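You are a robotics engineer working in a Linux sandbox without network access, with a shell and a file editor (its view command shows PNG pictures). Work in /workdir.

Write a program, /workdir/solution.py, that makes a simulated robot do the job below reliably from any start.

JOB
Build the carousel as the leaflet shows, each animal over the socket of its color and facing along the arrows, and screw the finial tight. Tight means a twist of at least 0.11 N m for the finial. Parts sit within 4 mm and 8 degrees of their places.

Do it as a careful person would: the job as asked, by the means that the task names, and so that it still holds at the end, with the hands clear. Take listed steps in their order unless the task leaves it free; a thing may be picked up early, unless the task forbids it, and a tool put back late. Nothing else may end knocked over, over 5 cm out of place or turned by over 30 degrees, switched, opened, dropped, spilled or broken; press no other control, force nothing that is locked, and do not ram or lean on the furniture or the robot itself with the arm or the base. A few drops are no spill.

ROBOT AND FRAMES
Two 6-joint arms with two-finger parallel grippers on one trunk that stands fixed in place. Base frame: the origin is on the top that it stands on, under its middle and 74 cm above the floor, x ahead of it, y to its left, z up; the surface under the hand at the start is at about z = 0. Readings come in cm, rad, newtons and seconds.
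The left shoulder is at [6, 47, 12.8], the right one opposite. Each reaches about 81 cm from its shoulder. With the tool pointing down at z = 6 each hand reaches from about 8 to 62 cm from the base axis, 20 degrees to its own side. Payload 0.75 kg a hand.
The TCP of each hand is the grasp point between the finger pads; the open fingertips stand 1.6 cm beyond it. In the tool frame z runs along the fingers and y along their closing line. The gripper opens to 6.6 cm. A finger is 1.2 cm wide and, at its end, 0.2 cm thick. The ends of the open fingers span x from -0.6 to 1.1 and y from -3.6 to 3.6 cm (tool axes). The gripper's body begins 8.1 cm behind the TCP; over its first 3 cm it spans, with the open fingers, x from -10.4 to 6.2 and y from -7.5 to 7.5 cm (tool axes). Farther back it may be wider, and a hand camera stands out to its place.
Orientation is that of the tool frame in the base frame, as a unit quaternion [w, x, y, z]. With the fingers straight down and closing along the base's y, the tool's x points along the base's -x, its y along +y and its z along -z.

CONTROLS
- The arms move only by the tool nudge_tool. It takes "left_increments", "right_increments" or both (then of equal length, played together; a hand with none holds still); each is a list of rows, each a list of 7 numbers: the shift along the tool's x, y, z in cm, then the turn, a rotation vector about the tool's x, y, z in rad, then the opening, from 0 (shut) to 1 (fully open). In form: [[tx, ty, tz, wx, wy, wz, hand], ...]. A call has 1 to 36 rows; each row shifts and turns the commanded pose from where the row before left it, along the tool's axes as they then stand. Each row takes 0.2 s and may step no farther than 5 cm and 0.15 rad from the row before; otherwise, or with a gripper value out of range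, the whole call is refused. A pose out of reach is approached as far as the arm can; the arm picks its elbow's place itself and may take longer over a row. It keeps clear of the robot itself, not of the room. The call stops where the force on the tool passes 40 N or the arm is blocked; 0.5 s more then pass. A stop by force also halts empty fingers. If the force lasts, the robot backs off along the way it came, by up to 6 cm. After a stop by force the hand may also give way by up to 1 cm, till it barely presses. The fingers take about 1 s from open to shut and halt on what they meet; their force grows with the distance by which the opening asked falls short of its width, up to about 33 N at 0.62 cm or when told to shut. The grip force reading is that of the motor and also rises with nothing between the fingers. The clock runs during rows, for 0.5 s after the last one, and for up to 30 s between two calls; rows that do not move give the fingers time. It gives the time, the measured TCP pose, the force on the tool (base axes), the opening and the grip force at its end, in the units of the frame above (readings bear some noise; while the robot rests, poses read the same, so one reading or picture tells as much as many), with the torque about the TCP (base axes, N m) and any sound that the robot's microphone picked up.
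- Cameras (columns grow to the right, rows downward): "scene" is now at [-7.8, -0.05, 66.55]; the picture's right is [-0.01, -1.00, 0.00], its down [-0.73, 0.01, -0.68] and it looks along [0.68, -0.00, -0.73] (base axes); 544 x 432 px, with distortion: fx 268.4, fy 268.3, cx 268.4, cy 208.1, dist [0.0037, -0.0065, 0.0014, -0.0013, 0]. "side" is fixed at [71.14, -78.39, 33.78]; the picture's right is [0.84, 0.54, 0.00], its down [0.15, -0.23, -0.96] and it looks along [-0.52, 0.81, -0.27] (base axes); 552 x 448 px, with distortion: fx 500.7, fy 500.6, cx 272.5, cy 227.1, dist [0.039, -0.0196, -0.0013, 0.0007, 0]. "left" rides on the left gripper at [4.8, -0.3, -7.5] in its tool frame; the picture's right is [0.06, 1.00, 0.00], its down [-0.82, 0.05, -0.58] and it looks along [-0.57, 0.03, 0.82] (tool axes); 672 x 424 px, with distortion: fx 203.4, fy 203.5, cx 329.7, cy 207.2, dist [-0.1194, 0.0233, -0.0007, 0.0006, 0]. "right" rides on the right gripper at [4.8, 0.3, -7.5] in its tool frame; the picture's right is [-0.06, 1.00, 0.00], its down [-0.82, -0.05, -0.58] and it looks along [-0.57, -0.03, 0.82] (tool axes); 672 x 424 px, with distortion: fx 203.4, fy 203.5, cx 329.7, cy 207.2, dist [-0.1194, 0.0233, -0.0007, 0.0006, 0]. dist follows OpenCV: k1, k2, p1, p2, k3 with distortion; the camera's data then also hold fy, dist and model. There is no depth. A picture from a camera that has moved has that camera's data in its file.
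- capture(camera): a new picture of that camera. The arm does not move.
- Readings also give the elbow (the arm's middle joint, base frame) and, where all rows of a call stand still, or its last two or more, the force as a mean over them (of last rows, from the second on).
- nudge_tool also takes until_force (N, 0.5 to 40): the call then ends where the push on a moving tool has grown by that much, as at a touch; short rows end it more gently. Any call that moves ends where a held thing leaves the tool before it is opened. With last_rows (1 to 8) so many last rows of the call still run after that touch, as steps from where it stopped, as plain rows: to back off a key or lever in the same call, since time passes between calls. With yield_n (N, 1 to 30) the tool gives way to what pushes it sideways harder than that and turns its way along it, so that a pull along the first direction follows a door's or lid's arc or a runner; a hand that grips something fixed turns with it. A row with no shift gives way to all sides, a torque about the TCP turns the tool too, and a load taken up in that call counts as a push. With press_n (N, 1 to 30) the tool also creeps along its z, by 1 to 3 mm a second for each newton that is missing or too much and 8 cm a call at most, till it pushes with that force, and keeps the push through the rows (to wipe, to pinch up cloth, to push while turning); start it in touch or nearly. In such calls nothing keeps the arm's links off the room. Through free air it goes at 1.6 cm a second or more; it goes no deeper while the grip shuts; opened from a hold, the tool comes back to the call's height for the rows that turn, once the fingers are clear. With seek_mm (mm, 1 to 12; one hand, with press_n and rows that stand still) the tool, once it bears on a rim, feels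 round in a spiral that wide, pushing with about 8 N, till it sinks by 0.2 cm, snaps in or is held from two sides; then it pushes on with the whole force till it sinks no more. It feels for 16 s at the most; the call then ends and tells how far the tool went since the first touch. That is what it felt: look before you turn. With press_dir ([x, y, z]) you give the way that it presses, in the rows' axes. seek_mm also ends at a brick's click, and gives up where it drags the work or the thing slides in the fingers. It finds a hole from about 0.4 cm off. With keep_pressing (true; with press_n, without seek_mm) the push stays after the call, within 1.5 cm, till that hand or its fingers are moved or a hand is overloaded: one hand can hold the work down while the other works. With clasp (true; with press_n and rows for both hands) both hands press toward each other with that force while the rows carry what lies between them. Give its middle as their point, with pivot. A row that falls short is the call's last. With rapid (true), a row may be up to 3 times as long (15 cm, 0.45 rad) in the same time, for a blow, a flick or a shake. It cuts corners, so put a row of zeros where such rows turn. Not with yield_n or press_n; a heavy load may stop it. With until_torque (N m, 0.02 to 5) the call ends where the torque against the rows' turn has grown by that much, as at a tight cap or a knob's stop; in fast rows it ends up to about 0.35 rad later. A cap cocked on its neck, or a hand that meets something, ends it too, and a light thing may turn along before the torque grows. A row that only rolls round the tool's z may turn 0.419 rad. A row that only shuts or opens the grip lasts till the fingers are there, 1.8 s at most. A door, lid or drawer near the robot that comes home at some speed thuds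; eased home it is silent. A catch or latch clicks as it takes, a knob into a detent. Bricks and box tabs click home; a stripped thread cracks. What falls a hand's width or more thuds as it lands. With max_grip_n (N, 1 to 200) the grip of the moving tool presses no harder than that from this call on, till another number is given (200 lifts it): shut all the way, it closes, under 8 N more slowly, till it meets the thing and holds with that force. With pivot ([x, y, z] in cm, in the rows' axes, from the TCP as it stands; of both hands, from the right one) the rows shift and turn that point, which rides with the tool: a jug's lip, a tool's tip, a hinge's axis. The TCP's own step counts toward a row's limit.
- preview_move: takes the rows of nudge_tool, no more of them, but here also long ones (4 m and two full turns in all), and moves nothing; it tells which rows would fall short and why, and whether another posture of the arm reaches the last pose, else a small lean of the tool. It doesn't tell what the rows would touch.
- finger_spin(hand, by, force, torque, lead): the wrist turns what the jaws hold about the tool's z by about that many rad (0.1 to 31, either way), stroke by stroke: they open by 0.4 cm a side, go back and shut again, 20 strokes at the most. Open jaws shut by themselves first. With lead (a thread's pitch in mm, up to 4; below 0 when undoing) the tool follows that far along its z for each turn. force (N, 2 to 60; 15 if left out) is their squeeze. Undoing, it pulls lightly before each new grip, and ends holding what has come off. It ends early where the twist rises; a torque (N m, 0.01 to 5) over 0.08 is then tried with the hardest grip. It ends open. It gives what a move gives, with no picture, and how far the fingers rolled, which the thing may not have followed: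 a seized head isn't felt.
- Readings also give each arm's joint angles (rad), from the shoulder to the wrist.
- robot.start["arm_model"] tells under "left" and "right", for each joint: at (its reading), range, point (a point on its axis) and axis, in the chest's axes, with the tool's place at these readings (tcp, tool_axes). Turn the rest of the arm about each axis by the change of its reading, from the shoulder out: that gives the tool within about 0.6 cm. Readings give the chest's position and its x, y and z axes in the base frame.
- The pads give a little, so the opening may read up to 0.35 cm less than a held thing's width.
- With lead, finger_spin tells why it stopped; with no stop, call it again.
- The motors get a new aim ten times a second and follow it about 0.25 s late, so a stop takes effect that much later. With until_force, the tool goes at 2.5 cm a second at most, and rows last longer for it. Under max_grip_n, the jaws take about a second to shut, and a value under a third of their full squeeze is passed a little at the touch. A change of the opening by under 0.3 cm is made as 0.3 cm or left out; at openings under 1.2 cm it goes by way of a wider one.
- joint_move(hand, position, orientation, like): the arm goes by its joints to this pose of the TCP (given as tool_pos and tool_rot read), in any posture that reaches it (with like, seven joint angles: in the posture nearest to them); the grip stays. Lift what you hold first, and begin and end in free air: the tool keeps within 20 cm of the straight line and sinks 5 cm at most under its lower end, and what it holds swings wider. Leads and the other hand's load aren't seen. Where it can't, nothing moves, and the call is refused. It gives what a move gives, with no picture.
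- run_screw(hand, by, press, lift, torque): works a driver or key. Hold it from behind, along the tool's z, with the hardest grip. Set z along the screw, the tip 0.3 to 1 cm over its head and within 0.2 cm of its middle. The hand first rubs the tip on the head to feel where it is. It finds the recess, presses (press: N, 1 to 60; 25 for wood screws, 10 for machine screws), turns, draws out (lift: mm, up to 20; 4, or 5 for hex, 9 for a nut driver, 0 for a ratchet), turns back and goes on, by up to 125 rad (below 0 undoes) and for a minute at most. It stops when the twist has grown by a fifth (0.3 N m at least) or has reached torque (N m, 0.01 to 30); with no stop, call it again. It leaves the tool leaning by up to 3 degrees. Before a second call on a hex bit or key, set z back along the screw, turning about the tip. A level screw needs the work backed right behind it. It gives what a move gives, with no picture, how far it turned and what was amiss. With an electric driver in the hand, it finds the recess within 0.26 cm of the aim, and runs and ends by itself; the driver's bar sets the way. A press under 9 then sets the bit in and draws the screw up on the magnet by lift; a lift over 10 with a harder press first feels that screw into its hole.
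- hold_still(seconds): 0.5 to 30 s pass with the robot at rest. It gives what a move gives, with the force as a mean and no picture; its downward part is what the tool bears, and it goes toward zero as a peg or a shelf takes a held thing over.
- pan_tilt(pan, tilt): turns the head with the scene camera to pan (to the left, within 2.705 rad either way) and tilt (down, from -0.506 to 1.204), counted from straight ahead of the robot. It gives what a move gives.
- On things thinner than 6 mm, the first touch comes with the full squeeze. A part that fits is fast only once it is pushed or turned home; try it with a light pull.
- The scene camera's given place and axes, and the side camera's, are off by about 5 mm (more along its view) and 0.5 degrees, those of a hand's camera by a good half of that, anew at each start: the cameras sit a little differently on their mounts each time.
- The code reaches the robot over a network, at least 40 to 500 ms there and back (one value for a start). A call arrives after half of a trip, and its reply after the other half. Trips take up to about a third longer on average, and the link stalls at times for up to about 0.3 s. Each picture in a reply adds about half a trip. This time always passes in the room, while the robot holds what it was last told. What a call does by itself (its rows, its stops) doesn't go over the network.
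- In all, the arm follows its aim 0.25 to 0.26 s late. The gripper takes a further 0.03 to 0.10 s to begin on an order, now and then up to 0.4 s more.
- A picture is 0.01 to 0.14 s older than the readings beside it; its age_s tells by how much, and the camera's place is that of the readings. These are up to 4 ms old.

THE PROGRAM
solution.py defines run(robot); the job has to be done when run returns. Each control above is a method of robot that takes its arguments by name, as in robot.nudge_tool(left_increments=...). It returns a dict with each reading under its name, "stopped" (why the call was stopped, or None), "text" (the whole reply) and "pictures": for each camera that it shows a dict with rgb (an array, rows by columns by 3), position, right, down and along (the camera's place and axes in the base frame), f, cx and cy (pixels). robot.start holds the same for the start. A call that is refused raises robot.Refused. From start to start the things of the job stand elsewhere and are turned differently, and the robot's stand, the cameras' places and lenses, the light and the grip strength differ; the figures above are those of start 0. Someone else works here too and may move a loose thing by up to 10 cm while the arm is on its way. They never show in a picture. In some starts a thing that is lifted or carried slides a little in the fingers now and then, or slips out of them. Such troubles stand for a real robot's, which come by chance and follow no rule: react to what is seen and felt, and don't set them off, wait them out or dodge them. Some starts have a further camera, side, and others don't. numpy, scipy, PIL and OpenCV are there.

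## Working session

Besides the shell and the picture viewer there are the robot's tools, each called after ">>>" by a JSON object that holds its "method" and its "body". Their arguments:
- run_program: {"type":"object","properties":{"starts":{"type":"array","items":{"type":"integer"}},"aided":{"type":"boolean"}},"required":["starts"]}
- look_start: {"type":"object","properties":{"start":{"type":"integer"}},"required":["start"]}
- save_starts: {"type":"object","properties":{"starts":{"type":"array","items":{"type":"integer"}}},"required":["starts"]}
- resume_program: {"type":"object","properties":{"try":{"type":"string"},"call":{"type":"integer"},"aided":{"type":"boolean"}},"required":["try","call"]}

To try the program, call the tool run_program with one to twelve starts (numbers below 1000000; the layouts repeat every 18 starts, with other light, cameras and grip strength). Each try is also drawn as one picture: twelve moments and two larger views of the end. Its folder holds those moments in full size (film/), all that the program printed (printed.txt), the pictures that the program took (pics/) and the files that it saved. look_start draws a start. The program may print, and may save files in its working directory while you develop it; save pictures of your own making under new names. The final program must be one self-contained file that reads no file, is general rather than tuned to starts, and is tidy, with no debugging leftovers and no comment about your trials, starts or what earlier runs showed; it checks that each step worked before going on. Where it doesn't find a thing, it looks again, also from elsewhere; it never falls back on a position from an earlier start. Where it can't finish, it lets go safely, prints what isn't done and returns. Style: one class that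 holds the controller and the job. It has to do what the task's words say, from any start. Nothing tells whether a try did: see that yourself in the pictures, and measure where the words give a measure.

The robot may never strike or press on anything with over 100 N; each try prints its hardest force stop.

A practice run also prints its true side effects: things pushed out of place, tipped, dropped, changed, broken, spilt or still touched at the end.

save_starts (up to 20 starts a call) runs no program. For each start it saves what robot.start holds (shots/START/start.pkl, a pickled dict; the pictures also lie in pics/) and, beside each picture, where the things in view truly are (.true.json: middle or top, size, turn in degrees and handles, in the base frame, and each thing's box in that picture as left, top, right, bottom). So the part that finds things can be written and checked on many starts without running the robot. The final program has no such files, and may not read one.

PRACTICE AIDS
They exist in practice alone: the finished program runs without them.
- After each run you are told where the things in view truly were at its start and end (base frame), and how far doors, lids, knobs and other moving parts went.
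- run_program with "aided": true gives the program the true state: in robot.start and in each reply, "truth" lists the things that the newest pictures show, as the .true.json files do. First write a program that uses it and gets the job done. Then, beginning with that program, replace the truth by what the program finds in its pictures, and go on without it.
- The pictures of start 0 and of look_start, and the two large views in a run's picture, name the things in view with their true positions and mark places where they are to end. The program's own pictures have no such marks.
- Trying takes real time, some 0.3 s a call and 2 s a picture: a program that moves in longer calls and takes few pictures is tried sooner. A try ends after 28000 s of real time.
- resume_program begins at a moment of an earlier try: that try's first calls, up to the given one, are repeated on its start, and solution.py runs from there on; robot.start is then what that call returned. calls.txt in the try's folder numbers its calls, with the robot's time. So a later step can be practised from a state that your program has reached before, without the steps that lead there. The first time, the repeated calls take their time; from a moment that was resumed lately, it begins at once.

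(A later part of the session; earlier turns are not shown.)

View /workdir/v/a.png

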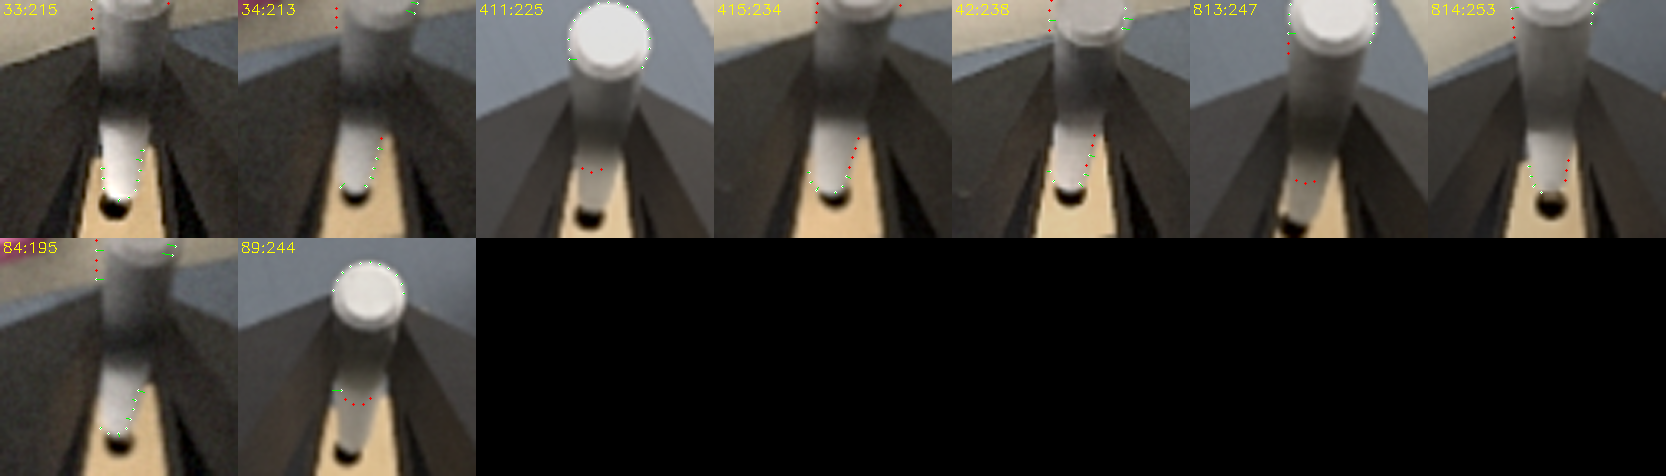

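```bash
cd /workdir && cp src_029/c_vision.py src/ && diff -r src src_029; wc src/*; cat src/a_geom.py src/b_parts.py
```

```text
   133    598   4437 src/a_geom.py
   233   1856  14119 src/b_parts.py
   394   2719  20405 src/c_vision.py
   351   2389  20163 src/d_motion.py
   195   1394  12107 src/e_find.py
   142   1187   9702 src/f_plan.py
   424   2660  23237 src/g_work.py
     8      9    126 src/z_run.py
  1880  12812 104296 total
"""Builds the toy carousel with two arms, guided by the head and hand cameras.

Lengths are in cm and angles in rad. Poses are 4x4 matrices, alone or in stacks.
"""
from collections import Counter
from contextlib import suppress
from functools import cache
from itertools import chain, product
from types import SimpleNamespace

import cv2
import numpy as np
from scipy.optimize import least_squares
from scipy.spatial import ConvexHull
from scipy.spatial.transform import Rotation

# ------------------------------------------------------------------ geometry

X, Y, Z = 0, 1, 2
DEG = np.pi / 180
UP = np.array([0.0, 0.0, 1.0])


def turn(axis, angle):
    angle = np.asarray(angle, float)
    pose = np.tile(np.eye(4), angle.shape + (1, 1))
    i, j = (axis + 1) % 3, (axis + 2) % 3
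    pose[..., i, i] = pose[..., j, j] = np.cos(angle)
    pose[..., j, i] = np.sin(angle)
    pose[..., i, j] = -np.sin(angle)
    return pose


def shift(offset):
    offset = np.asarray(offset, float)
    pose = np.tile(np.eye(4), offset.shape[:-1] + (1, 1))
    pose[..., :3, 3] = offset
    return pose


def twist(step):
    """The pose given by a shift and a rotation vector."""
    pose = shift(step[:3])
    pose[:3, :3] = Rotation.from_rotvec(step[3:6]).as_matrix()
    return pose


def untwist(pose):
    return np.r_[pose[:3, 3], Rotation.from_matrix(pose[:3, :3]).as_rotvec()]


def inverse(pose):
    result = np.array(pose)
    result[..., :3, :3] = np.swapaxes(pose[..., :3, :3], -1, -2)
    result[..., :3, 3:] = -result[..., :3, :3] @ pose[..., :3, 3:]
    return result


def carry(pose, points):
    return np.asarray(points, float) @ np.swapaxes(pose[..., :3, :3], -1, -2) + pose[..., None, :3, 3]


def spot_of(pose, point):
    return pose[..., :3, :3] @ np.asarray(point, float) + pose[..., :3, 3]


def length(vectors):
    return np.linalg.norm(vectors, axis=-1)


def unit(vectors):
    return vectors / (length(vectors)[..., None] + 1e-12)


def wrap(angle):
    return (angle + np.pi) % (2 * np.pi) - np.pi


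def heading(vector):
    return np.arctan2(vector[..., 1], vector[..., 0])


def lean_of(pose):
    return np.arccos(np.clip(pose[..., 2, 2], -1, 1))


def aim(azimuth, tilt, roll=np.pi):
    """A tool pointing down, then tilted toward an azimuth. At roll pi the camera is on top."""
    return turn(Z, azimuth) @ turn(Y, np.pi - np.asarray(tilt)) @ turn(Z, roll)


# ---------------------------------------------------------------- kinematics

UPPER_ARM, FOREARM, HAND = (5.955, 0, 30), 30.0, 19.99
UPPER_LENGTH, UPPER_BEND = np.hypot(5.955, 30), np.arctan2(5.955, 30)
LOWEST = np.array([-3.05, -1.81, 0.035, -3.05, 0.12, -3.05])
HIGHEST = np.array([3.05, 1.22, 3.1, 3.05, 2.199, 3.05])
WRIST_REACH = 60.0
CAMERA_MOUNT = {"left": shift([4.75, -0.28, -7.54]) @ turn(Z, -3.46 * DEG) @ turn(Y, -35 * DEG) @ turn(Z, 90 * DEG),
                "right": shift([4.75, 0.28, -7.54]) @ turn(Z, 3.46 * DEG) @ turn(Y, -35 * DEG) @ turn(Z, 90 * DEG)}


def forward(joints):
    """The tool's pose, counted from the shoulder."""
    q = np.moveaxis(joints, -1, 0)
    return (turn(Z, q[0]) @ turn(Y, q[1]) @ shift(UPPER_ARM) @ turn(Y, q[2]) @ shift(FOREARM * UP)
            @ turn(Z, q[3]) @ turn(Y, q[4]) @ turn(Z, q[5]) @ shift(HAND * UP))


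def bend(radius, height):
    """Shoulder and elbow angles that bring the wrist to a radius and a height."""
    cosine = (radius ** 2 + height ** 2 - UPPER_LENGTH ** 2 - FOREARM ** 2) / (2 * UPPER_LENGTH * FOREARM)
    elbow = np.arccos(np.clip(cosine, -1, 1))
    inner = np.arctan2(FOREARM * np.sin(elbow), UPPER_LENGTH + FOREARM * np.cos(elbow))
    return np.arctan2(radius, height) - inner - UPPER_BEND, elbow + UPPER_BEND


def unbend(joints):
    """The wrist's radius and height."""
    upper, fore = joints[..., 1] + UPPER_BEND, joints[..., 1] + joints[..., 2]
    return UPPER_LENGTH * np.sin(upper) + FOREARM * np.sin(fore), UPPER_LENGTH * np.cos(upper) + FOREARM * np.cos(fore)


def backward(pose):
    """Joint angles for a tool pose counted from the shoulder; a pose out of reach stretches the arm."""
    wrist = spot_of(pose, -HAND * UP)
    waist = heading(wrist)
    shoulder, elbow = bend(length(wrist[..., :2]), wrist[..., 2])
    rest = inverse(turn(Z, waist) @ turn(Y, shoulder + elbow)) @ pose
    return np.stack([waist, shoulder, elbow, heading(rest[..., :3, 2]), lean_of(rest),
                     np.arctan2(rest[..., 2, 1], -rest[..., 2, 0])], -1)


# ------------------------------------------------------------------- the kit
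# The world's origin lies on the table under the mast, with the axes of the work board.
# A part's origin is the lower end of its bore, with z along the bore and x toward an animal's nose.

BOARD_TOP, BASE_TOP, MAST_TOP = 1.2, 3.4, 20.3
SOCKET_CIRCLE, SOCKET_FLOOR, SOCKET_TOP, BORE = 5.8, 0.8, 2.2, 0.475
SOCKET_PAINTS = ("blue", "pink", "green", "yellow")


def lathe(profile, middle=(0, 0, 0), sides=28):
    """The corners of a convex turned piece, from (radius, height) pairs."""
    angles = np.arange(sides) * 2 * np.pi / sides
    return np.array([(r * np.cos(a), r * np.sin(a), z) for r, z in profile for a in angles]) + middle


def barrel(radius, height, chamfer, sides=28):
    return lathe([(radius - chamfer, 0), (radius, chamfer), (radius, height - chamfer), (radius - chamfer, height)], sides=sides)


def slab(profile, thickness=1.6):
    return np.array([(x, y, z) for x, z in profile for y in (-thickness / 2, thickness / 2)])


def block(low, high):
    return np.array(list(product(*zip(low, high))), float)


def solid(corners, rounded=False, pose=np.eye(4)):
    """The box or upright cylinder around some corners, for keeping clear of them."""
    low, high = corners.min(0), corners.max(0)
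    return SimpleNamespace(pose=pose @ shift((low + high) / 2), half=(high - low) / 2, rounded=rounded)


def rim(paint, height, facing, middle=(0, 0, 0), radius=BORE, beyond=None):
    """The edge of a bore that opens upward (facing 1) or downward (-1); `beyond` is the height of its other end."""
    ring = lathe([(radius, 0)], middle, 24)
    return SimpleNamespace(paint=paint, facing=facing, points=ring + np.outer(height, UP),
                           beyond=None if beyond is None else ring + np.outer(beyond, UP))


def through(paint, height):
    """Both edges of a bore that runs right through a part."""
    return [rim(paint, 0, -1, beyond=height), rim(paint, height, 1, beyond=0)]


def make_shape(name, coats, grips=(), rims=(), rounded=True, two_ended=False, patch=None, count=1):
    """`coats` lists the convex pieces by paint; a grip is a width, its middle, its direction and a cost."""
    pieces = [piece for coat in coats.values() for piece in coat]
    corners = np.concatenate(pieces)
    return SimpleNamespace(name=name, count=count, area=ConvexHull(corners).area / 4 if grips else 0,
                           coats=coats, patch=patch or next(iter(coats)), pieces=pieces, corners=corners,
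                           middle=(corners.min(0) + corners.max(0)) / 2, height=corners[:, 2].max(),
                           radius=length(corners[:, :2]).max(), grips=grips, rims=rims, rounded=rounded,
                           two_ended=two_ended)


def across(width, heights):
    """Grips across the bore, the better the earlier."""
    return [(width, (0, 0, height), np.eye(4), 0.15 * k) for k, height in enumerate(heights)]


def spool(name, paint, radius, height, chamfer, heights, **traits):
    return make_shape(name, {paint: [barrel(radius, height, chamfer)]}, across(2 * radius, heights),
                      through(paint, height), two_ended=True, **traits)


def animal(name, paint, profile, pieces, ends):
    """A figure sawn to a profile; `ends` are pairs of profile points by which it can be taken while it lies flat."""
    profile, grips = np.array(profile), across(1.6, (1.5, 2.0))
    for first, second in np.array(ends):
        (x, z), (dx, dz) = (first + second) / 2, second - first
        grips.append((np.hypot(dx, dz), (x, 0, z), turn(Y, -np.arctan2(dz, dx)) @ turn(Z, np.pi / 2), 2.5))
    back = profile[(np.abs(profile[:, 0]) < 1.3) & (profile[:, 1] > 2) & (profile[:, 1] < 3.1)]
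    top = np.interp(lathe([(BORE, 0)], sides=24)[:, 0], *back[back[:, 0].argsort()].T)
    return make_shape(name, {paint: [slab(profile[list(piece)]) for piece in pieces]}, grips,
                      through(paint, top), rounded=False)


def socket_spot(paint):
    return spot_of(turn(Z, SOCKET_PAINTS.index(paint) * np.pi / 2), (SOCKET_CIRCLE, 0, 0))


BOARD = make_shape("board", {"board": [block((-12, -42, BOARD_TOP), (19, 42, BOARD_TOP))]})
BASE = make_shape("base", {"purple": [lathe([(8.5, BOARD_TOP), (8.5, 2.6), (1.6, BASE_TOP)], sides=64)]})
MAST = make_shape("mast", {"steel": [lathe([(0.4, BASE_TOP), (0.4, 19.6), (0.3, MAST_TOP)])]})
MAST_TIP = make_shape("mast tip", {"grey": [lathe([(0.39, 19.8), (0.39, MAST_TOP - 0.1), (0.3, MAST_TOP)])]})
WASHER = spool("washer", "brass", 1.6, 0.4, 0.08, (0.2,), patch="yellow")
PLATFORM = make_shape("platform", {"wood": [barrel(8.2, SOCKET_FLOOR, 0.1, 64), lathe([(1.4, SOCKET_FLOOR), (1.4, 3.0)])],
                                   **{paint: [lathe([(1.0, SOCKET_FLOOR), (1.0, SOCKET_TOP)], socket_spot(paint))]
                                      for paint in SOCKET_PAINTS}}, across(2.8, (2.1,)),
                      [*through("wood", 3.0), *(rim(paint, SOCKET_TOP, 1, socket_spot(paint), 0.42) for paint in SOCKET_PAINTS)])
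SOCKETS = {paint: make_shape("socket", {paint: [lathe([(1.0, SOCKET_FLOOR), (1.0, SOCKET_TOP)])]},
                             rims=[rim(paint, SOCKET_TOP, 1, radius=0.42)]) for paint in SOCKET_PAINTS}
TEAL_DRUM = spool("teal drum", "teal", 1.5, 3.6, 0.15, (1.8, 2.6, 1.0))
YELLOW_DRUM = spool("yellow drum", "yellow", 1.5, 3.6, 0.15, (1.8, 2.6, 1.0))
POLE = make_shape("pole", {"white": [barrel(0.4, 9.2, 0.1)]}, across(0.8, (6.0, 7.5, 4.6)), two_ended=True, count=4)
SHORT_BEAD = spool("short bead", "red", 0.95, 1.2, 0.25, (0.6, 0.85), count=2)
LONG_BEAD = spool("long bead", "purple", 0.95, 2.8, 0.2, (1.4, 2.0), count=2)
CANOPY = make_shape("canopy", {"striped": [lathe([(8.8, 0), (8.8, 0.85), (1.3, 2.6)], sides=48)],
                               "red": [lathe([(1.3, 2.6), (1.3, 4.2)])]},
                    across(2.6, (3.5, 3.8)), through("red", 4.2), patch="red")
RING = spool("crown ring", "blue", 1.4, 1.2, 0.2, (0.6, 0.85))
FINIAL = make_shape("finial", {"orange": [lathe([(0.92, 0), (1.33, 0.35), (1.45, 1.0), (1.46, 1.5), (1.32, 2.0),
                                                 (1.04, 2.4), (0.65, 2.65), (0.2, 2.8)])]},
                    across(2.9, (1.3,)), [rim("orange", 0, -1, radius=0.43)])
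RABBIT = animal("rabbit", "pink",
                [(-1.8, 0), (1.55, 0), (1.7, 1.3), (2.45, 1.55), (2.5, 2.0), (2.2, 2.35), (1.9, 2.65), (1.55, 3.8), (1.1, 3.8),
                 (1.0, 2.65), (0.6, 2.2), (-0.8, 2.35), (-1.65, 1.75), (-2.1, 1.2), (-2.6, 1.1), (-2.6, 0.6), (-2.05, 0.5)],
                [(0, 1, 2, 10, 11, 12, 13, 16), (2, 3, 4, 5, 6, 9, 10), (6, 7, 8, 9), (13, 14, 15, 16)],
                [((-2.6, 1.3), (2.5, 1.3)), ((-2.6, 1.7), (2.5, 1.7)), ((-0.3, 0), (-0.3, 2.35))])
DUCK = animal("duck", "yellow",
              [(-1.6, 0), (1.4, 0), (2.1, 0.65), (2.05, 1.45), (1.65, 2.05), (2.05, 2.55), (2.55, 2.75), (2.05, 3.1), (1.85, 3.5),
               (1.2, 3.7), (0.7, 3.3), (0.75, 2.15), (-1.25, 2.1), (-2.3, 2.5), (-2.55, 2.5), (-2.35, 0.8)],
              [(0, 1, 2, 3, 4, 11, 12, 15), (4, 5, 7, 8, 9, 10, 11), (5, 6, 7), (12, 13, 14, 15)],
              [((-2.55, 2.4), (2.55, 2.4)), ((-0.4, 0), (-0.4, 2.15))])
WHALE = animal("whale", "blue",
               [(-1.0, 0), (1.95, 0), (2.6, 0.6), (2.55, 1.75), (1.95, 2.55), (0.8, 2.75), (-0.65, 2.25), (-1.4, 1.6), (-1.75, 2.05),
                (-1.4, 2.9), (-2.05, 2.8), (-2.55, 3.0), (-2.45, 2.05), (-2.05, 0.65)],
               [(0, 1, 2, 3, 4, 5, 6, 7, 13), (7, 8, 12, 13), (8, 10, 11, 12), (8, 9, 10)],
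               [((-2.55, 1.8), (2.6, 1.8)), ((0.9, 0), (0.9, 2.75))])
SNAIL = animal("snail", "green",
               [(-2.35, 0), (1.85, 0), (2.25, 0.45), (2.25, 1.6), (2.65, 1.95), (2.45, 2.45), (1.7, 2.55), (1.45, 2.05), (1.5, 1.05),
                (1.2, 0.85), (1.0, 2.1), (0.4, 2.9), (-0.5, 3.05), (-1.45, 2.55), (-1.8, 1.55), (-1.65, 0.45)],
               [(9, 10, 11, 12, 13, 14, 15), (0, 1, 2, 8, 9, 15), (2, 3, 7, 8), (3, 4, 5, 6, 7)],
               [((-1.8, 1.8), (2.65, 1.8)), ((-0.3, 0), (-0.3, 3.05))])
SMALL_PARTS = (WASHER, TEAL_DRUM, YELLOW_DRUM, SHORT_BEAD, LONG_BEAD, RABBIT, DUCK, SNAIL, WHALE, RING, FINIAL)
PARTS = (*SMALL_PARTS, PLATFORM, CANOPY, POLE)
LEAFLET = carry(shift([20.8, 0, 0]) @ turn(Y, -60 * DEG), list(product(np.linspace(0, 30, 7), np.linspace(-21, 22, 9), (-0.5, 0))))
WASHER_SPOT = (-8.5, 12.5, 2.0)
RACK_SPOTS = [(x, 36.5, BOARD_TOP) for x in (-5.5, 0.5, 6.5, 12.5)]
FLOORS = [solid(block((-99, -99, -9), (99, 99, 0))), solid(block((-12, -42, -1), (19, 42, BOARD_TOP)))]
FIXTURES = [solid(lathe([(8.5, 0), (8.5, 2.9)]), True), solid(lathe([(5, 0), (5, BASE_TOP)]), True), solid(MAST.corners, True),
            solid(block((-7.6, 35.3, 0), (14.6, 37.7, 3.2))), solid(block((-9.1, 10.2, 0), (-7.9, 14.8, 2.0))),
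            solid(block((0, -21, -0.5), (30, 22, 0)), pose=shift([20.8, 0, 0]) @ turn(Y, -60 * DEG)),
            *(solid(block((8.3, -2, 0), (9.6, 2, 2.2)), pose=turn(Z, k * np.pi / 2 + np.pi / 4)) for k in range(4))]

# ---------------------------------------------------------------- the gripper

# sections of a finger: z, x from and to, y from and to (counted from half the opening)
FINGER = np.array([(-8.0, -2.5, 2.8, 0.7, 3.0), (-6.0, -2.5, 2.8, 0.7, 2.6), (-4.0, -1.9, 2.1, 0.55, 1.8),
                   (-2.0, -1.25, 1.6, 0.3, 1.1), (0.0, -0.6, 1.1, 0.05, 0.4), (1.6, -0.25, 0.9, 0.0, 0.22)])
WIDEST = 6.6


def finger_balls():
    balls = []
    for z in (1.48, 0.9, 0.3, -0.4, -1.2, -2.1, -3.1, -4.2, -5.5, -7.0):
        back, front, inner, outer = (np.interp(z, FINGER[:, 0], FINGER[:, k]) for k in range(1, 5))
        radius = (outer - inner) / 2
        count = 3 if z > 0.5 else 4
        balls += [(x, inner + radius, z, radius) for x in np.linspace(back + radius, front - radius, count)]
    return np.array(balls)


FINGER_BALLS = finger_balls()
BODY_BALLS = np.array([(x, y, -9.8, 2.1) for x in (-1.6, 1.6) for y in np.linspace(-6.1, 6.1, 6)]
                      + [(4.8, y, z, 1.6) for y in (-0.4, 0.4) for z in (-7.7, -9.5)]
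                      + [(x, y, z, 1.6) for x in (-7, -10.1) for y in (-1.1, 1.1) for z in (-10.5, -12.6)]
                      + [(-4.5, 0, -12, 2.5)] + [(0, 0, z, 4.2) for z in (-13, -16.5, -20)])


def hand_balls(opening):
    """Balls (x, y, z, radius) that cover the gripper."""
    finger = FINGER_BALLS + [0, opening / 2, 0, 0]
    return np.concatenate([finger, finger * [1, -1, 1, 1], BODY_BALLS])


def finger_pieces(opening):
    rings = [np.array([(x, y + opening / 2, z) for x in (back, front) for y in (inner, outer)])
             for z, back, front, inner, outer in FINGER]
    return [np.concatenate(pair) * [1, side, 1] for pair in zip(rings, rings[1:]) for side in (1, -1)]


def distance(solids, points, horizon=9.0):
    """How far points are from the solids, up to a horizon."""
    flat = points.reshape(-1, 3)
    nearest = np.full(len(flat), horizon)
    low, high = flat.min(0, initial=np.inf), flat.max(0, initial=-np.inf)
    for body in solids:
        middle, extent = body.pose[:3, 3], np.abs(body.pose[:3, :3]) @ body.half + horizon
        if np.all((middle + extent > low) & (middle - extent < high)):
            near = np.flatnonzero(np.abs(flat[:, 1] - middle[1]) < extent[1])
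            near = near[(np.abs(flat[near, 0] - middle[0]) < extent[0]) & (np.abs(flat[near, 2] - middle[2]) < extent[2])]
            local = np.abs((flat[near] - middle) @ body.pose[:3, :3])
            gaps = np.c_[length(local[:, :2]), local[:, 2]] - body.half[::2] if body.rounded else local - body.half
            nearest[near] = np.minimum(nearest[near], length(np.maximum(gaps, 0)) + np.minimum(gaps.max(1), 0))
    return nearest.reshape(points.shape[:-1])


# points between the pads (x and z of the tool), each with its cost
PINCHES = ((0.35, 1.0, 0.0), (0.3, 0.35, 0.1), (0.35, 1.25, 0.5), (0.05, 1.4, 2.5), (0.6, 1.4, 2.5))
SLACK = 1.3  # how much wider than a part the fingers open


@cache
def holds_of(name):
    """The ways to hold a part: its pose in the tool's frame, the width held, a cost, and a cost for threading it so."""
    shape = next(shape for shape in PARTS if shape.name == name)
    tilts = np.arange(-90, 90, 7.5) * DEG if shape.two_ended else np.arange(-180, 180, 7.5) * DEG
    sides = np.arange(24) * 15 * DEG if shape is PLATFORM else (0,) if shape.rounded else (0, np.pi)
    hulls = [ConvexHull(piece).equations for piece in shape.pieces]
    found = []
    for (width, middle, way, cost), (x, z, extra), side in product(shape.grips, PINCHES[:5 if shape is WASHER else 3], sides):
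        tools, balls = shift(middle) @ way @ aim(side, tilts) @ shift([-x, 0, -z]), hand_balls(width + 0.2)
        points = carry(tools, balls[:, :3])
        gaps = np.min([(points @ hull[:, :3].T + hull[:, 3]).max(2) for hull in hulls], 0) - balls[:, 3]
        for tool in tools[np.all(gaps > np.where(balls[:, 2] < -8, 0.5, 0.0), 1)]:
            slant = np.arccos(unit(spot_of(tool, (4.75, 0, -7.54)))[2]) / DEG
            found.append((inverse(tool), width, cost + extra, ((slant - 10) / 12) ** 2 + 6 * (cost > 1) if slant < 42 else np.inf))
    return SimpleNamespace(**dict(zip(("poses", "widths", "costs", "threading"), map(np.array, zip(*found)))))


def twins(shape):
    """The turns of a part that leave it the same."""
    if not shape.rounded or shape is PLATFORM:
        return np.eye(4)[None]
    spins = turn(Z, np.arange(24) * 15 * DEG)
    return np.r_[spins, shift(shape.height * UP) @ turn(Y, np.pi) @ spins] if shape.two_ended else spins


def misplacement(shape, pose, seat):
    """How far a part is from a seat: sideways, upward, and by what angle."""
    gap = spot_of(pose, shape.middle) - spot_of(seat, shape.middle)
    if not shape.rounded:
        angle = length(untwist(inverse(seat) @ pose)[3:])
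    else:
        angle = np.arccos(min(1.0, abs(pose[2, 2]))) if shape.two_ended else lean_of(pose)
    return length(gap[:2]), gap[2], angle


def sits(shape, pose, seat):
    aside, above, angle = misplacement(shape, pose, seat)
    return aside < 0.7 and above < 0.6 and angle < (8 if shape.rounded else 5) * DEG
```

```bash
cd /workdir && cat src/c_vision.py
```

```text
# -------------------------------------------------------------------- vision

# hue, half its range, least saturation, least brightness
PAINTS = {"purple": (270, 26, 0.28, 0.10), "blue": (219, 16, 0.42, 0.14), "teal": (173, 27, 0.22, 0.10),
          "green": (125, 32, 0.28, 0.10), "yellow": (48, 15, 0.52, 0.20), "orange": (23, 11, 0.58, 0.22),
          "red": (0, 13, 0.48, 0.15), "pink": (332, 19, 0.30, 0.22), "wood": (35, 13, 0.32, 0.25)}
BOARD_COLOR = np.array([0.38, 0.405, 0.435])


def ramp(value):
    return np.clip(0.5 + value, 0, 1)


def picture_pose(picture):
    left, _, right = np.linalg.svd(np.stack([picture["right"], picture["down"], picture["along"]], 1))
    pose = shift(picture["position"])
    pose[:3, :3] = left @ right
    return pose


def make_view(picture, pose, gain):
    """A white-balanced picture with its camera's pose; `free` marks the pixels that nothing hides."""
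    rgb = picture["rgb"] / np.float32(255)
    rgb *= np.float32(gain) + rgb ** 3 * np.float32(gain.mean() - gain)  # highlights carry less of the cast
    return SimpleNamespace(rgb=rgb, hsv=cv2.cvtColor(cv2.GaussianBlur(rgb, (0, 0), 0.6), cv2.COLOR_RGB2HSV),
                           picture=picture, pose=pose, free=np.ones(rgb.shape[:2], bool), paints={},
                           focal=np.array([picture["f"], picture.get("fy", picture["f"])]),
                           middle=np.array([picture["cx"], picture["cy"]]),
                           lens=np.array(picture.get("dist", np.zeros(5)), float))


def pixels(view, points):
    """Where points given in the camera's axes show in the picture."""
    depth = np.maximum(points[..., 2], 1e-3)
    x, y = points[..., 0] / depth, points[..., 1] / depth
    k1, k2, p1, p2, k3 = view.lens
    square = np.minimum(x * x + y * y, 6)
    scale = 1 + square * (k1 + square * (k2 + square * k3))
    return view.middle + view.focal * np.stack([x * scale + 2 * p1 * x * y + p2 * (square + 2 * x * x),
                                                y * scale + 2 * p2 * x * y + p1 * (square + 2 * y * y)], -1)


def project(view, points):
    return pixels(view, carry(inverse(view.pose), points))


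def sight(view, spots):
    """Lines of sight through pixels, in the camera's axes and at depth one."""
    flat = ((np.asarray(spots, float) - view.middle) / view.focal).reshape(-1, 1, 2)
    flat = cv2.undistortPointsIter(flat, np.eye(3), view.lens, None, None, (3, 30, 1e-9))[:, 0]
    return np.c_[flat, np.ones(len(flat))]


def ground(view, spots, height):
    """The points at a height that show in these pixels."""
    rays, eye = sight(view, spots) @ view.pose[:3, :3].T, view.pose[:3, 3]
    return eye + rays * (height - eye[2]) / np.minimum(rays[:, 2:], -1e-3)


def paint_map(view, paint):
    """How much each pixel looks like a paint, from 0 to 1."""
    if paint not in view.paints:
        hue, saturation, value = np.moveaxis(view.hsv, 2, 0)
        if paint == "steel":
            match = np.ones(value.shape)
        elif paint == "board":
            match = ramp((view.rgb[..., 2] - view.rgb[..., 0]) / (value + 0.05) / 0.08) * ramp((0.42 - saturation) / 0.1)
        elif paint == "grey":
            match = ramp((0.4 - saturation) / 0.12)
        elif paint == "white":
            match = ramp((value - 0.15) / 0.1) * ramp((0.28 - saturation) / 0.1)
        elif paint == "brass":
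            glint = ramp((value - 0.55) / 0.1) * ramp((saturation - 0.15) / 0.08) * ramp((11 - np.abs(hue - 57)) / 4)
            match = np.max([paint_map(view, "yellow"), glint, view.picture["rgb"].min(2) > 245], 0)
        elif paint == "striped":
            blend = ramp((22 - np.abs((hue + 180) % 360 - 180)) / 6) * ramp((saturation - 0.1) / 0.08)
            match = np.maximum(paint_map(view, "red"), ramp((value - 0.5) / 0.15) * np.maximum(blend, ramp((0.16 - saturation) / 0.08)))
        else:
            middle, span, vivid, bright = PAINTS[paint]
            match = (ramp((span - np.abs((hue - middle + 180) % 360 - 180)) / 6)
                     * ramp((saturation - vivid) / 0.12) * ramp((value - bright) / 0.08))
        view.paints[paint] = match.astype(np.float32)
    return view.paints[paint]


def read_mask(mask, spots, border=4):
    """A mask's values at pixels; false near and beyond the picture's border."""
    spots = np.rint(spots)
    inside = np.all((spots >= border) & (spots < np.array(mask.shape[::-1]) - border), -1)
    inside[inside] = mask[spots[inside][:, 1].astype(int), spots[inside][:, 0].astype(int)] > 0
    return inside


def widen(mask, reach):
    disc = cv2.getStructuringElement(cv2.MORPH_ELLIPSE, (2 * reach + 1, 2 * reach + 1))
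    return cv2.dilate(mask.astype(np.uint8), disc) > 0


def outline(view, corners, spacing):
    """Points along the outline of a convex piece, and the outline's direction at each, in the camera's axes."""
    ahead = corners[corners[:, 2] > 0.3]
    if len(ahead) < 3:
        return np.zeros((0, 3)), np.zeros((0, 3))
    starts = ahead[cv2.convexHull(np.float32(ahead[:, :2] / ahead[:, 2:]), returnPoints=False)[:, 0]]
    ends = np.roll(starts, -1, 0)
    spans = np.minimum(length(pixels(view, ends) - pixels(view, starts)), 900) + 1e-6
    bounds = np.r_[0, np.cumsum(spans)]
    count = int(np.clip(bounds[-1] / spacing, 10, 300))
    marks = (np.arange(count) + 0.5) / count * bounds[-1]
    edge = np.searchsorted(bounds, marks) - 1
    share = (marks - bounds[edge]) / spans[edge]
    share = share * starts[edge, 2] / (share * starts[edge, 2] + (1 - share) * ends[edge, 2])
    along = (ends - starts)[edge]
    return starts[edge] + share[:, None] * along, unit(along)


def fill(mask, spots):
    if len(spots):
        cv2.fillPoly(mask, [np.int32(np.clip(spots, -4000, 4000) * 8)], 1, shift=3)


def silhouette(view, pieces, pose):
    """The pixels that convex pieces at a pose cover."""
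    mask = np.zeros(view.free.shape, np.uint8)
    seen = inverse(view.pose) @ pose
    for corners in pieces:
        fill(mask, pixels(view, outline(view, carry(seen, corners), 2)[0]))
    return mask > 0


def find_edges(view, spots, normals, paint, reach, shade):
    """How far along each normal an edge lies, in pixels, and whether there is one.

    At the edge the paint ends (shade 0) or falls into shade (1), or the shade ends (-1).
    """
    steps = np.arange(-reach - 3, reach + 3.1, 0.5)
    grid = np.float32(spots[:, None] + steps[:, None] * normals[:, None])
    colors = cv2.remap(view.rgb, grid, None, cv2.INTER_CUBIC)
    middle = np.arange(6, len(steps) - 6)
    change = colors[:, middle - 1] - colors[:, middle + 1]
    slope = np.maximum(change.sum(2) * 0.6 * shade, 0) if shade else length(change)
    score = slope / (slope + 0.1) * np.exp(-0.5 * (steps[middle] / (reach + 1)) ** 2)
    match = cv2.remap(paint_map(view, paint), grid, None, cv2.INTER_LINEAR)
    match = (match + np.roll(match, 1, 1) + np.roll(match, -1, 1)) / 3
    if shade >= 0:
        score *= match[:, middle - 3]
    if shade <= 0 and paint not in ("white", "steel"):
        score *= 1 - match[:, middle + 4]
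    best = middle[score.argmax(1)]
    across = colors[np.arange(len(best))[:, None], best[:, None] + np.arange(-4, 5)]
    step = across[:, 0] - across[:, -1]
    contrast = np.sum(step ** 2, 1) + 1e-6
    cover = np.clip(np.sum((across - across[:, -1:]) * step[:, None], 2) / contrast[:, None], -0.2, 1.2)
    offsets = steps[best] - 2.25 + 0.5 * cover.sum(1)
    return offsets, (score.max(1) > 0.12) & (np.abs(offsets - steps[best]) < 1.1) & (contrast > 0.005)


def leeway(eye, points, ring):
    """How far inside the other end of a bore the lines from an eye through points pass."""
    hits = eye + (points - eye) * (ring[:, 2:].mean() - eye[2]) / (points[:, 2:] - eye[2] + 1e-9)
    return BORE - length(hits[:, :2])


def contours(view, shape, seen):
    """A shape's visible outlines and bore rims: points in the camera's axes, their pixels, normals, paint and kind."""
    curves = []
    for paint, pieces in shape.coats.items():
        outlines, covered = [outline(view, carry(seen, corners), 3) for corners in pieces], None
        if len(pieces) > 1:
            covered = np.zeros(view.free.shape, np.uint8)
            for points, _ in outlines:
                fill(covered, pixels(view, points))
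        curves.append((*(np.concatenate(part) for part in zip(*outlines)), paint, covered, 0))
    eye = inverse(seen)[:3, 3]
    for bore in shape.rims:
        if bore.facing * unit(eye - bore.points.mean(0))[2] > 0.4:
            along = bore.facing * unit(np.roll(bore.points, -1, 0) - np.roll(bore.points, 1, 0)) @ seen[:3, :3].T
            edges = [(bore.points, np.ones(len(along), bool), 1)]
            if bore.beyond is not None:
                near, far = leeway(eye, bore.points, bore.beyond), leeway(eye, bore.beyond, bore.points)
                edges = [(bore.points, near < -0.13, 1), (bore.points, near > 0, 0),
                         (bore.beyond, far > 0.1, -1), (bore.beyond, (far > 0) & (far <= 0.1), 0)]
            curves += [(carry(seen, points[chosen]), along[chosen], bore.paint, None, shade) for points, chosen, shade in edges]
    for points, along, paint, covered, shade in curves:
        spots = pixels(view, points)
        tangents = unit(pixels(view, points + 1e-3 * along) - spots)
        normals = np.stack([tangents[:, 1], -tangents[:, 0]], 1)
        usable = read_mask(view.free, spots) & (length(points) < 2.4 * points[:, 2])
        if covered is not None:
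            usable &= ~read_mask(covered, spots + 1.8 * normals)
        if usable.any():
            yield points[usable], spots[usable], normals[usable], paint, shade


def match_contour(view, shape, seen, reach):
    """Pairs points on a shape's contour with edges in the picture; `seen` is its pose in the camera's axes."""
    found, tried = [(np.zeros((0, 3)), np.zeros((0, 2)), np.zeros(0))], 0
    for points, spots, normals, paint, shade in contours(view, shape, seen):
        offsets, good = find_edges(view, spots, normals, paint, reach, shade)
        found.append((carry(inverse(seen), points[good]), normals[good], (np.sum(spots * normals, 1) + offsets)[good]))
        tried += len(points)
    return *(np.concatenate(f) for f in zip(*found)), tried


def align(pairs, place, spread, reaches, start=None):
    """Fits parameters so that contours lie on the pictures' edges.

    `pairs` lists (view, shape); `place(parameters)` gives each shape's pose in its camera's axes;
    `spread` tells how far from zero each parameter is expected. Returns the parameters and the
    share of the visible contour that lies on an edge.
    """
    spread = np.asarray(spread, float)
    values = np.zeros(len(spread)) if start is None else np.array(start, float)
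    share = 0.0
    for reach in reaches:
        matches = [match_contour(view, shape, seen, reach) for (view, shape), seen in zip(pairs, place(values))]

        def misses(trial):
            return np.concatenate([np.sum(pixels(view, carry(seen, points)) * normals, 1) - edges
                                   for (view, _), seen, (points, normals, edges, _) in zip(pairs, place(trial), matches)])

        miss = misses(values)
        slopes = np.stack([(misses(values + 1e-4 * step) - miss) / 1e-4 for step in np.eye(len(values))], 1)
        for _ in range(3):
            weights = 1 / (1 + (4 * miss / reach) ** 2) / max(1, reach / 2)
            change = np.linalg.solve(slopes.T @ (slopes * weights[:, None]) + np.diag(spread ** -2),
                                     -slopes.T @ (miss * weights) - values / spread ** 2)
            values, miss = values + change, miss + slopes @ change
        share = np.sum(np.exp(-miss ** 2)) / max(12, sum(match[3] for match in matches))
    return values, share


def fit_pose(views, shape, pose, spread, reaches=(6, 4, 3, 2, 2), pivot=None):
    """Refines a shape's pose; `spread` holds shifts along, then turns about the axes of `pivot`."""
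    pivot = shift(spot_of(pose, shape.middle)) if pivot is None else pivot
    eyes, local = [inverse(view.pose) @ pivot for view in views], inverse(pivot) @ pose

    def place(step):
        moved = twist(step) @ local
        return [eye @ moved for eye in eyes]

    step, share = align([(view, shape) for view in views], place, spread, reaches)
    return pivot @ twist(step) @ local, share


def best_fit(view, shape, poses, spread, reaches=(6, 4, 3, 2, 2), pivot=None, enough=0.7):
    """The best fit from several guesses, the likeliest first, and its score from 0 to 1."""
    best = (poses[0], 0.0)
    for k, pose in enumerate(poses):
        pose, share = fit_pose([view], shape, pose, spread, reaches, pivot)
        score = share * min(1.0, 1.15 * coverage(view, shape, pose)[1])
        if score > best[1] + 0.08 * (k > 0):
            best = (pose, score)
        if best[1] > enough:
            break
    return best


def find_blobs(view, paint, least, allowed=True, bridge=0):
    """Masks of the connected patches of a paint, largest first; gaps up to twice `bridge` are closed."""
    painted = ~widen(~widen((paint_map(view, paint) > 0.5) & allowed, int(bridge)), int(bridge))
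    count, labels, stats, _ = cv2.connectedComponentsWithStats(np.uint8(painted & view.free & allowed))
    areas = stats[:, cv2.CC_STAT_AREA]
    return [labels == k for k in sorted(range(1, count), key=lambda k: -areas[k])[:12] if areas[k] >= least]


def centroid(mask):
    return np.argwhere(mask).mean(0)[::-1]


def nearest_blob(view, paint, spot, size):
    """The patch of a paint that best passes for a thing of a size near a spot, or None."""
    scale = view.focal[0] / length(spot - view.pose[:3, 3])
    middle = project(view, [spot])[0]
    blobs = [(length(centroid(blob) - middle) / scale + 0.5 * abs(np.log(blob.sum() / (size * scale) ** 2)), k, blob)
             for k, blob in enumerate(find_blobs(view, paint, 0.12 * (size * scale) ** 2, bridge=size * scale / 25))]
    return min(blobs)[2] if blobs and min(blobs)[0] < 3.5 + size / 4 else None


def tangent_planes(view, blob):
    """Planes through the camera that touch a patch all round, as normals and offsets."""
    rim = np.argwhere(widen(blob, 1) & ~blob)[:, ::-1]
    rays = unit(sight(view, rim) @ view.pose[:3, :3].T)
    middle = unit(rays.mean(0))
    across = unit(np.cross(middle, view.pose[:3, 1]))
    ways = carry(turn(Z, np.arange(24) * 15 * DEG), [(1, 0, 0)])[:, 0, :2] @ np.array([across, np.cross(middle, across)])
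    reaches = rays @ ways.T / (rays @ middle)[:, None]
    normals = unit(ways - (reaches.max(0) - 0.5 / view.focal[0])[:, None] * middle)
    normals = normals[read_mask(view.free, rim[reaches.argmax(0)])]
    return normals, normals @ view.pose[:3, 3]


def attitudes(shape):
    """Orientations that cover all the ways in which a part may stand, lie or lean."""
    if shape.radius > 5:
        return np.eye(4)[None]
    rings = [(lean, max(1, round(np.sin(lean * DEG) * 28))) for lean in range(0, 91 if shape.two_ended else 181, 15)]
    axes = np.concatenate([turn(Z, np.arange(count) * 2 * np.pi / count) @ turn(Y, lean * DEG) for lean, count in rings])
    spins = turn(Z, np.arange(1 if shape.rounded else 24) * 15 * DEG)
    return (axes[:, None] @ spins).reshape(-1, 4, 4)


def filled(blob):
    patch = np.zeros(blob.shape, np.uint8)
    return cv2.drawContours(patch, cv2.findContours(np.uint8(blob), cv2.RETR_EXTERNAL, cv2.CHAIN_APPROX_SIMPLE)[0], -1, 1, -1) > 0


def agreement(views, blobs, shape, pose):
    """How well a shape's silhouettes match the patches, from 0 to 1."""
    shares = []
    for view, blob in zip(views, blobs):
        drawn, patch = silhouette(view, shape.pieces, pose) & view.free, filled(blob)
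        shares.append(np.sum(drawn & patch) / np.sum(drawn | patch))
    return np.mean(shares)


def coverage(view, shape, pose):
    """The share of a shape's silhouette that is in plain view, and the share of that which bears its paints."""
    drawn = silhouette(view, shape.pieces, pose)
    visible = drawn & view.free
    painted = np.max([paint_map(view, paint)[visible] for paint in shape.coats], 0)
    return visible.sum() / max(1, drawn.sum()), painted.sum() / max(1, visible.sum())


def turn_to_sockets(views, pose):
    """Turns the platform's pose until its sockets lie on their colors."""
    poses = pose @ turn(Z, np.arange(180) * 2 * DEG)
    votes = np.zeros(len(poses))
    for view, paint in product(views, SOCKET_PAINTS):
        spots = carry(poses, lathe([(0.7, SOCKET_TOP)], socket_spot(paint), 8))
        votes += read_mask(paint_map(view, paint) > 0.5, project(view, spots)).sum(1)
    return poses[votes.argmax()]


def hole_agrees(view, poses):
    """Which poses of the finial have its hole where a dark spot shows on it, or turned away if none does."""
    rays, value = poses[:, :3, 3] - view.pose[:3, 3], view.hsv[..., 2]
    facing, scale = np.sum(unit(rays) * poses[:, :3, 2], 1), view.focal[0] / length(rays).mean()
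    around = cv2.morphologyEx(value, cv2.MORPH_CLOSE, cv2.getStructuringElement(cv2.MORPH_ELLIPSE, (int(1.2 * scale) | 1,) * 2))
    dark = (value < 0.6 * around) & ~widen(~(silhouette(view, FINIAL.pieces, poses[0]) & view.free), 2)
    spots = project(view, poses[:, :3, 3])
    if dark.sum() < 0.06 * scale ** 2:
        return (facing < 0.45) | ~read_mask(view.free, spots)
    return (facing > 0.1) & (length(spots - centroid(dark)) < 0.5 * scale) | (dark.sum() < 0.15 * scale ** 2) & (facing < 0.45)


def locate(views, shape, spot):
    """A part's pose near a spot, in whatever attitude, and how well it explains the views (0 to 1)."""
    size = np.prod(np.ptp(shape.corners, axis=0)) ** (1 / 3) if shape.radius < 5 else 1.4 * shape.radius
    found = [(view, nearest_blob(view, "brass" if shape is WASHER else shape.patch, spot, size)) for view in views]
    views, blobs = [view for view, blob in found if blob is not None], [blob for _, blob in found if blob is not None]
    if len(views) < 2:
        return None, 0.0
    normals, offsets = (np.concatenate(part) for part in zip(*map(tangent_planes, views, blobs)))
    if len(normals) < 16:
        return None, 0.0
    turned = attitudes(shape)
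    goals = offsets - np.array([(corners @ normals.T).max(0) for corners in carry(turned, shape.corners - shape.middle)])
    weights = np.ones(goals.shape)
    for _ in range(4):
        weighted = weights[..., None] * normals
        middles = np.linalg.solve(np.swapaxes(weighted, 1, 2) @ normals + 1e-3 * np.eye(3),
                                  (np.sum(weighted * goals[..., None], 1) + 1e-3 * spot)[..., None])[..., 0]
        weights = 1 / (1 + ((middles @ normals.T - goals) / 0.15) ** 2)
    poses, misfit, best = shift(middles) @ turned @ shift(-shape.middle), -np.log(weights).mean(1), (None, 0.0)
    if shape is FINIAL:
        misfit[0] = 0
        misfit[~np.all([hole_agrees(view, poses) for view in views], 0)] = np.inf
    for _ in range(4 if shape.rounded else 10):
        k = misfit.argmin()
        if np.isinf(misfit[k]):
            break
        favored = shape is FINIAL and k == 0  # its outline says little, and it mostly stands upright
        pose = turn_to_sockets(views, poses[k]) if shape is PLATFORM else poses[k]
        pose, share = fit_pose(views, shape, pose, [0.5] * 3 + [1e-4 if favored else 0.3] * 3)
        fit = coverage(views[0], shape, pose)[1] if shape.radius > 5 else agreement(views, blobs, shape, pose)
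        best = max(best, (pose, (fit + share) / 2 + 0.04 * favored), key=lambda option: option[1])
        likeness = np.einsum("nij,ij->nj", turned[:, :3, :3], turned[k, :3, :3])
        misfit[(likeness[:, 2] if shape.rounded else likeness.min(1)) > np.cos(25 * DEG)] = np.inf
    return best


def settle(views, shape, pose):
    """Takes a part that nearly stands or lies flat to do so, where the views bear that out."""
    middle, ways = spot_of(pose, shape.middle), pose[:3, :3].T
    ups = [ways[2], -ways[2], *([unit(UP - ways[2] * ways[2, 2])] if shape.rounded else [ways[1], -ways[1]])]
    up = max(ups, key=lambda way: way[2])
    if up[2] < np.cos(9 * DEG):
        return pose
    level = shift(middle) @ twist(np.r_[0, 0, 0, np.cross(up, UP)]) @ shift(-middle) @ pose
    level, share = fit_pose(views, shape, level, [0.3, 0.3, 0.3, 1e-4, 1e-4, 0.2], (3, 2, 2))
    return level if share > 0.85 * fit_pose(views, shape, pose, [1e-4] * 6, (2,))[1] else pose
```

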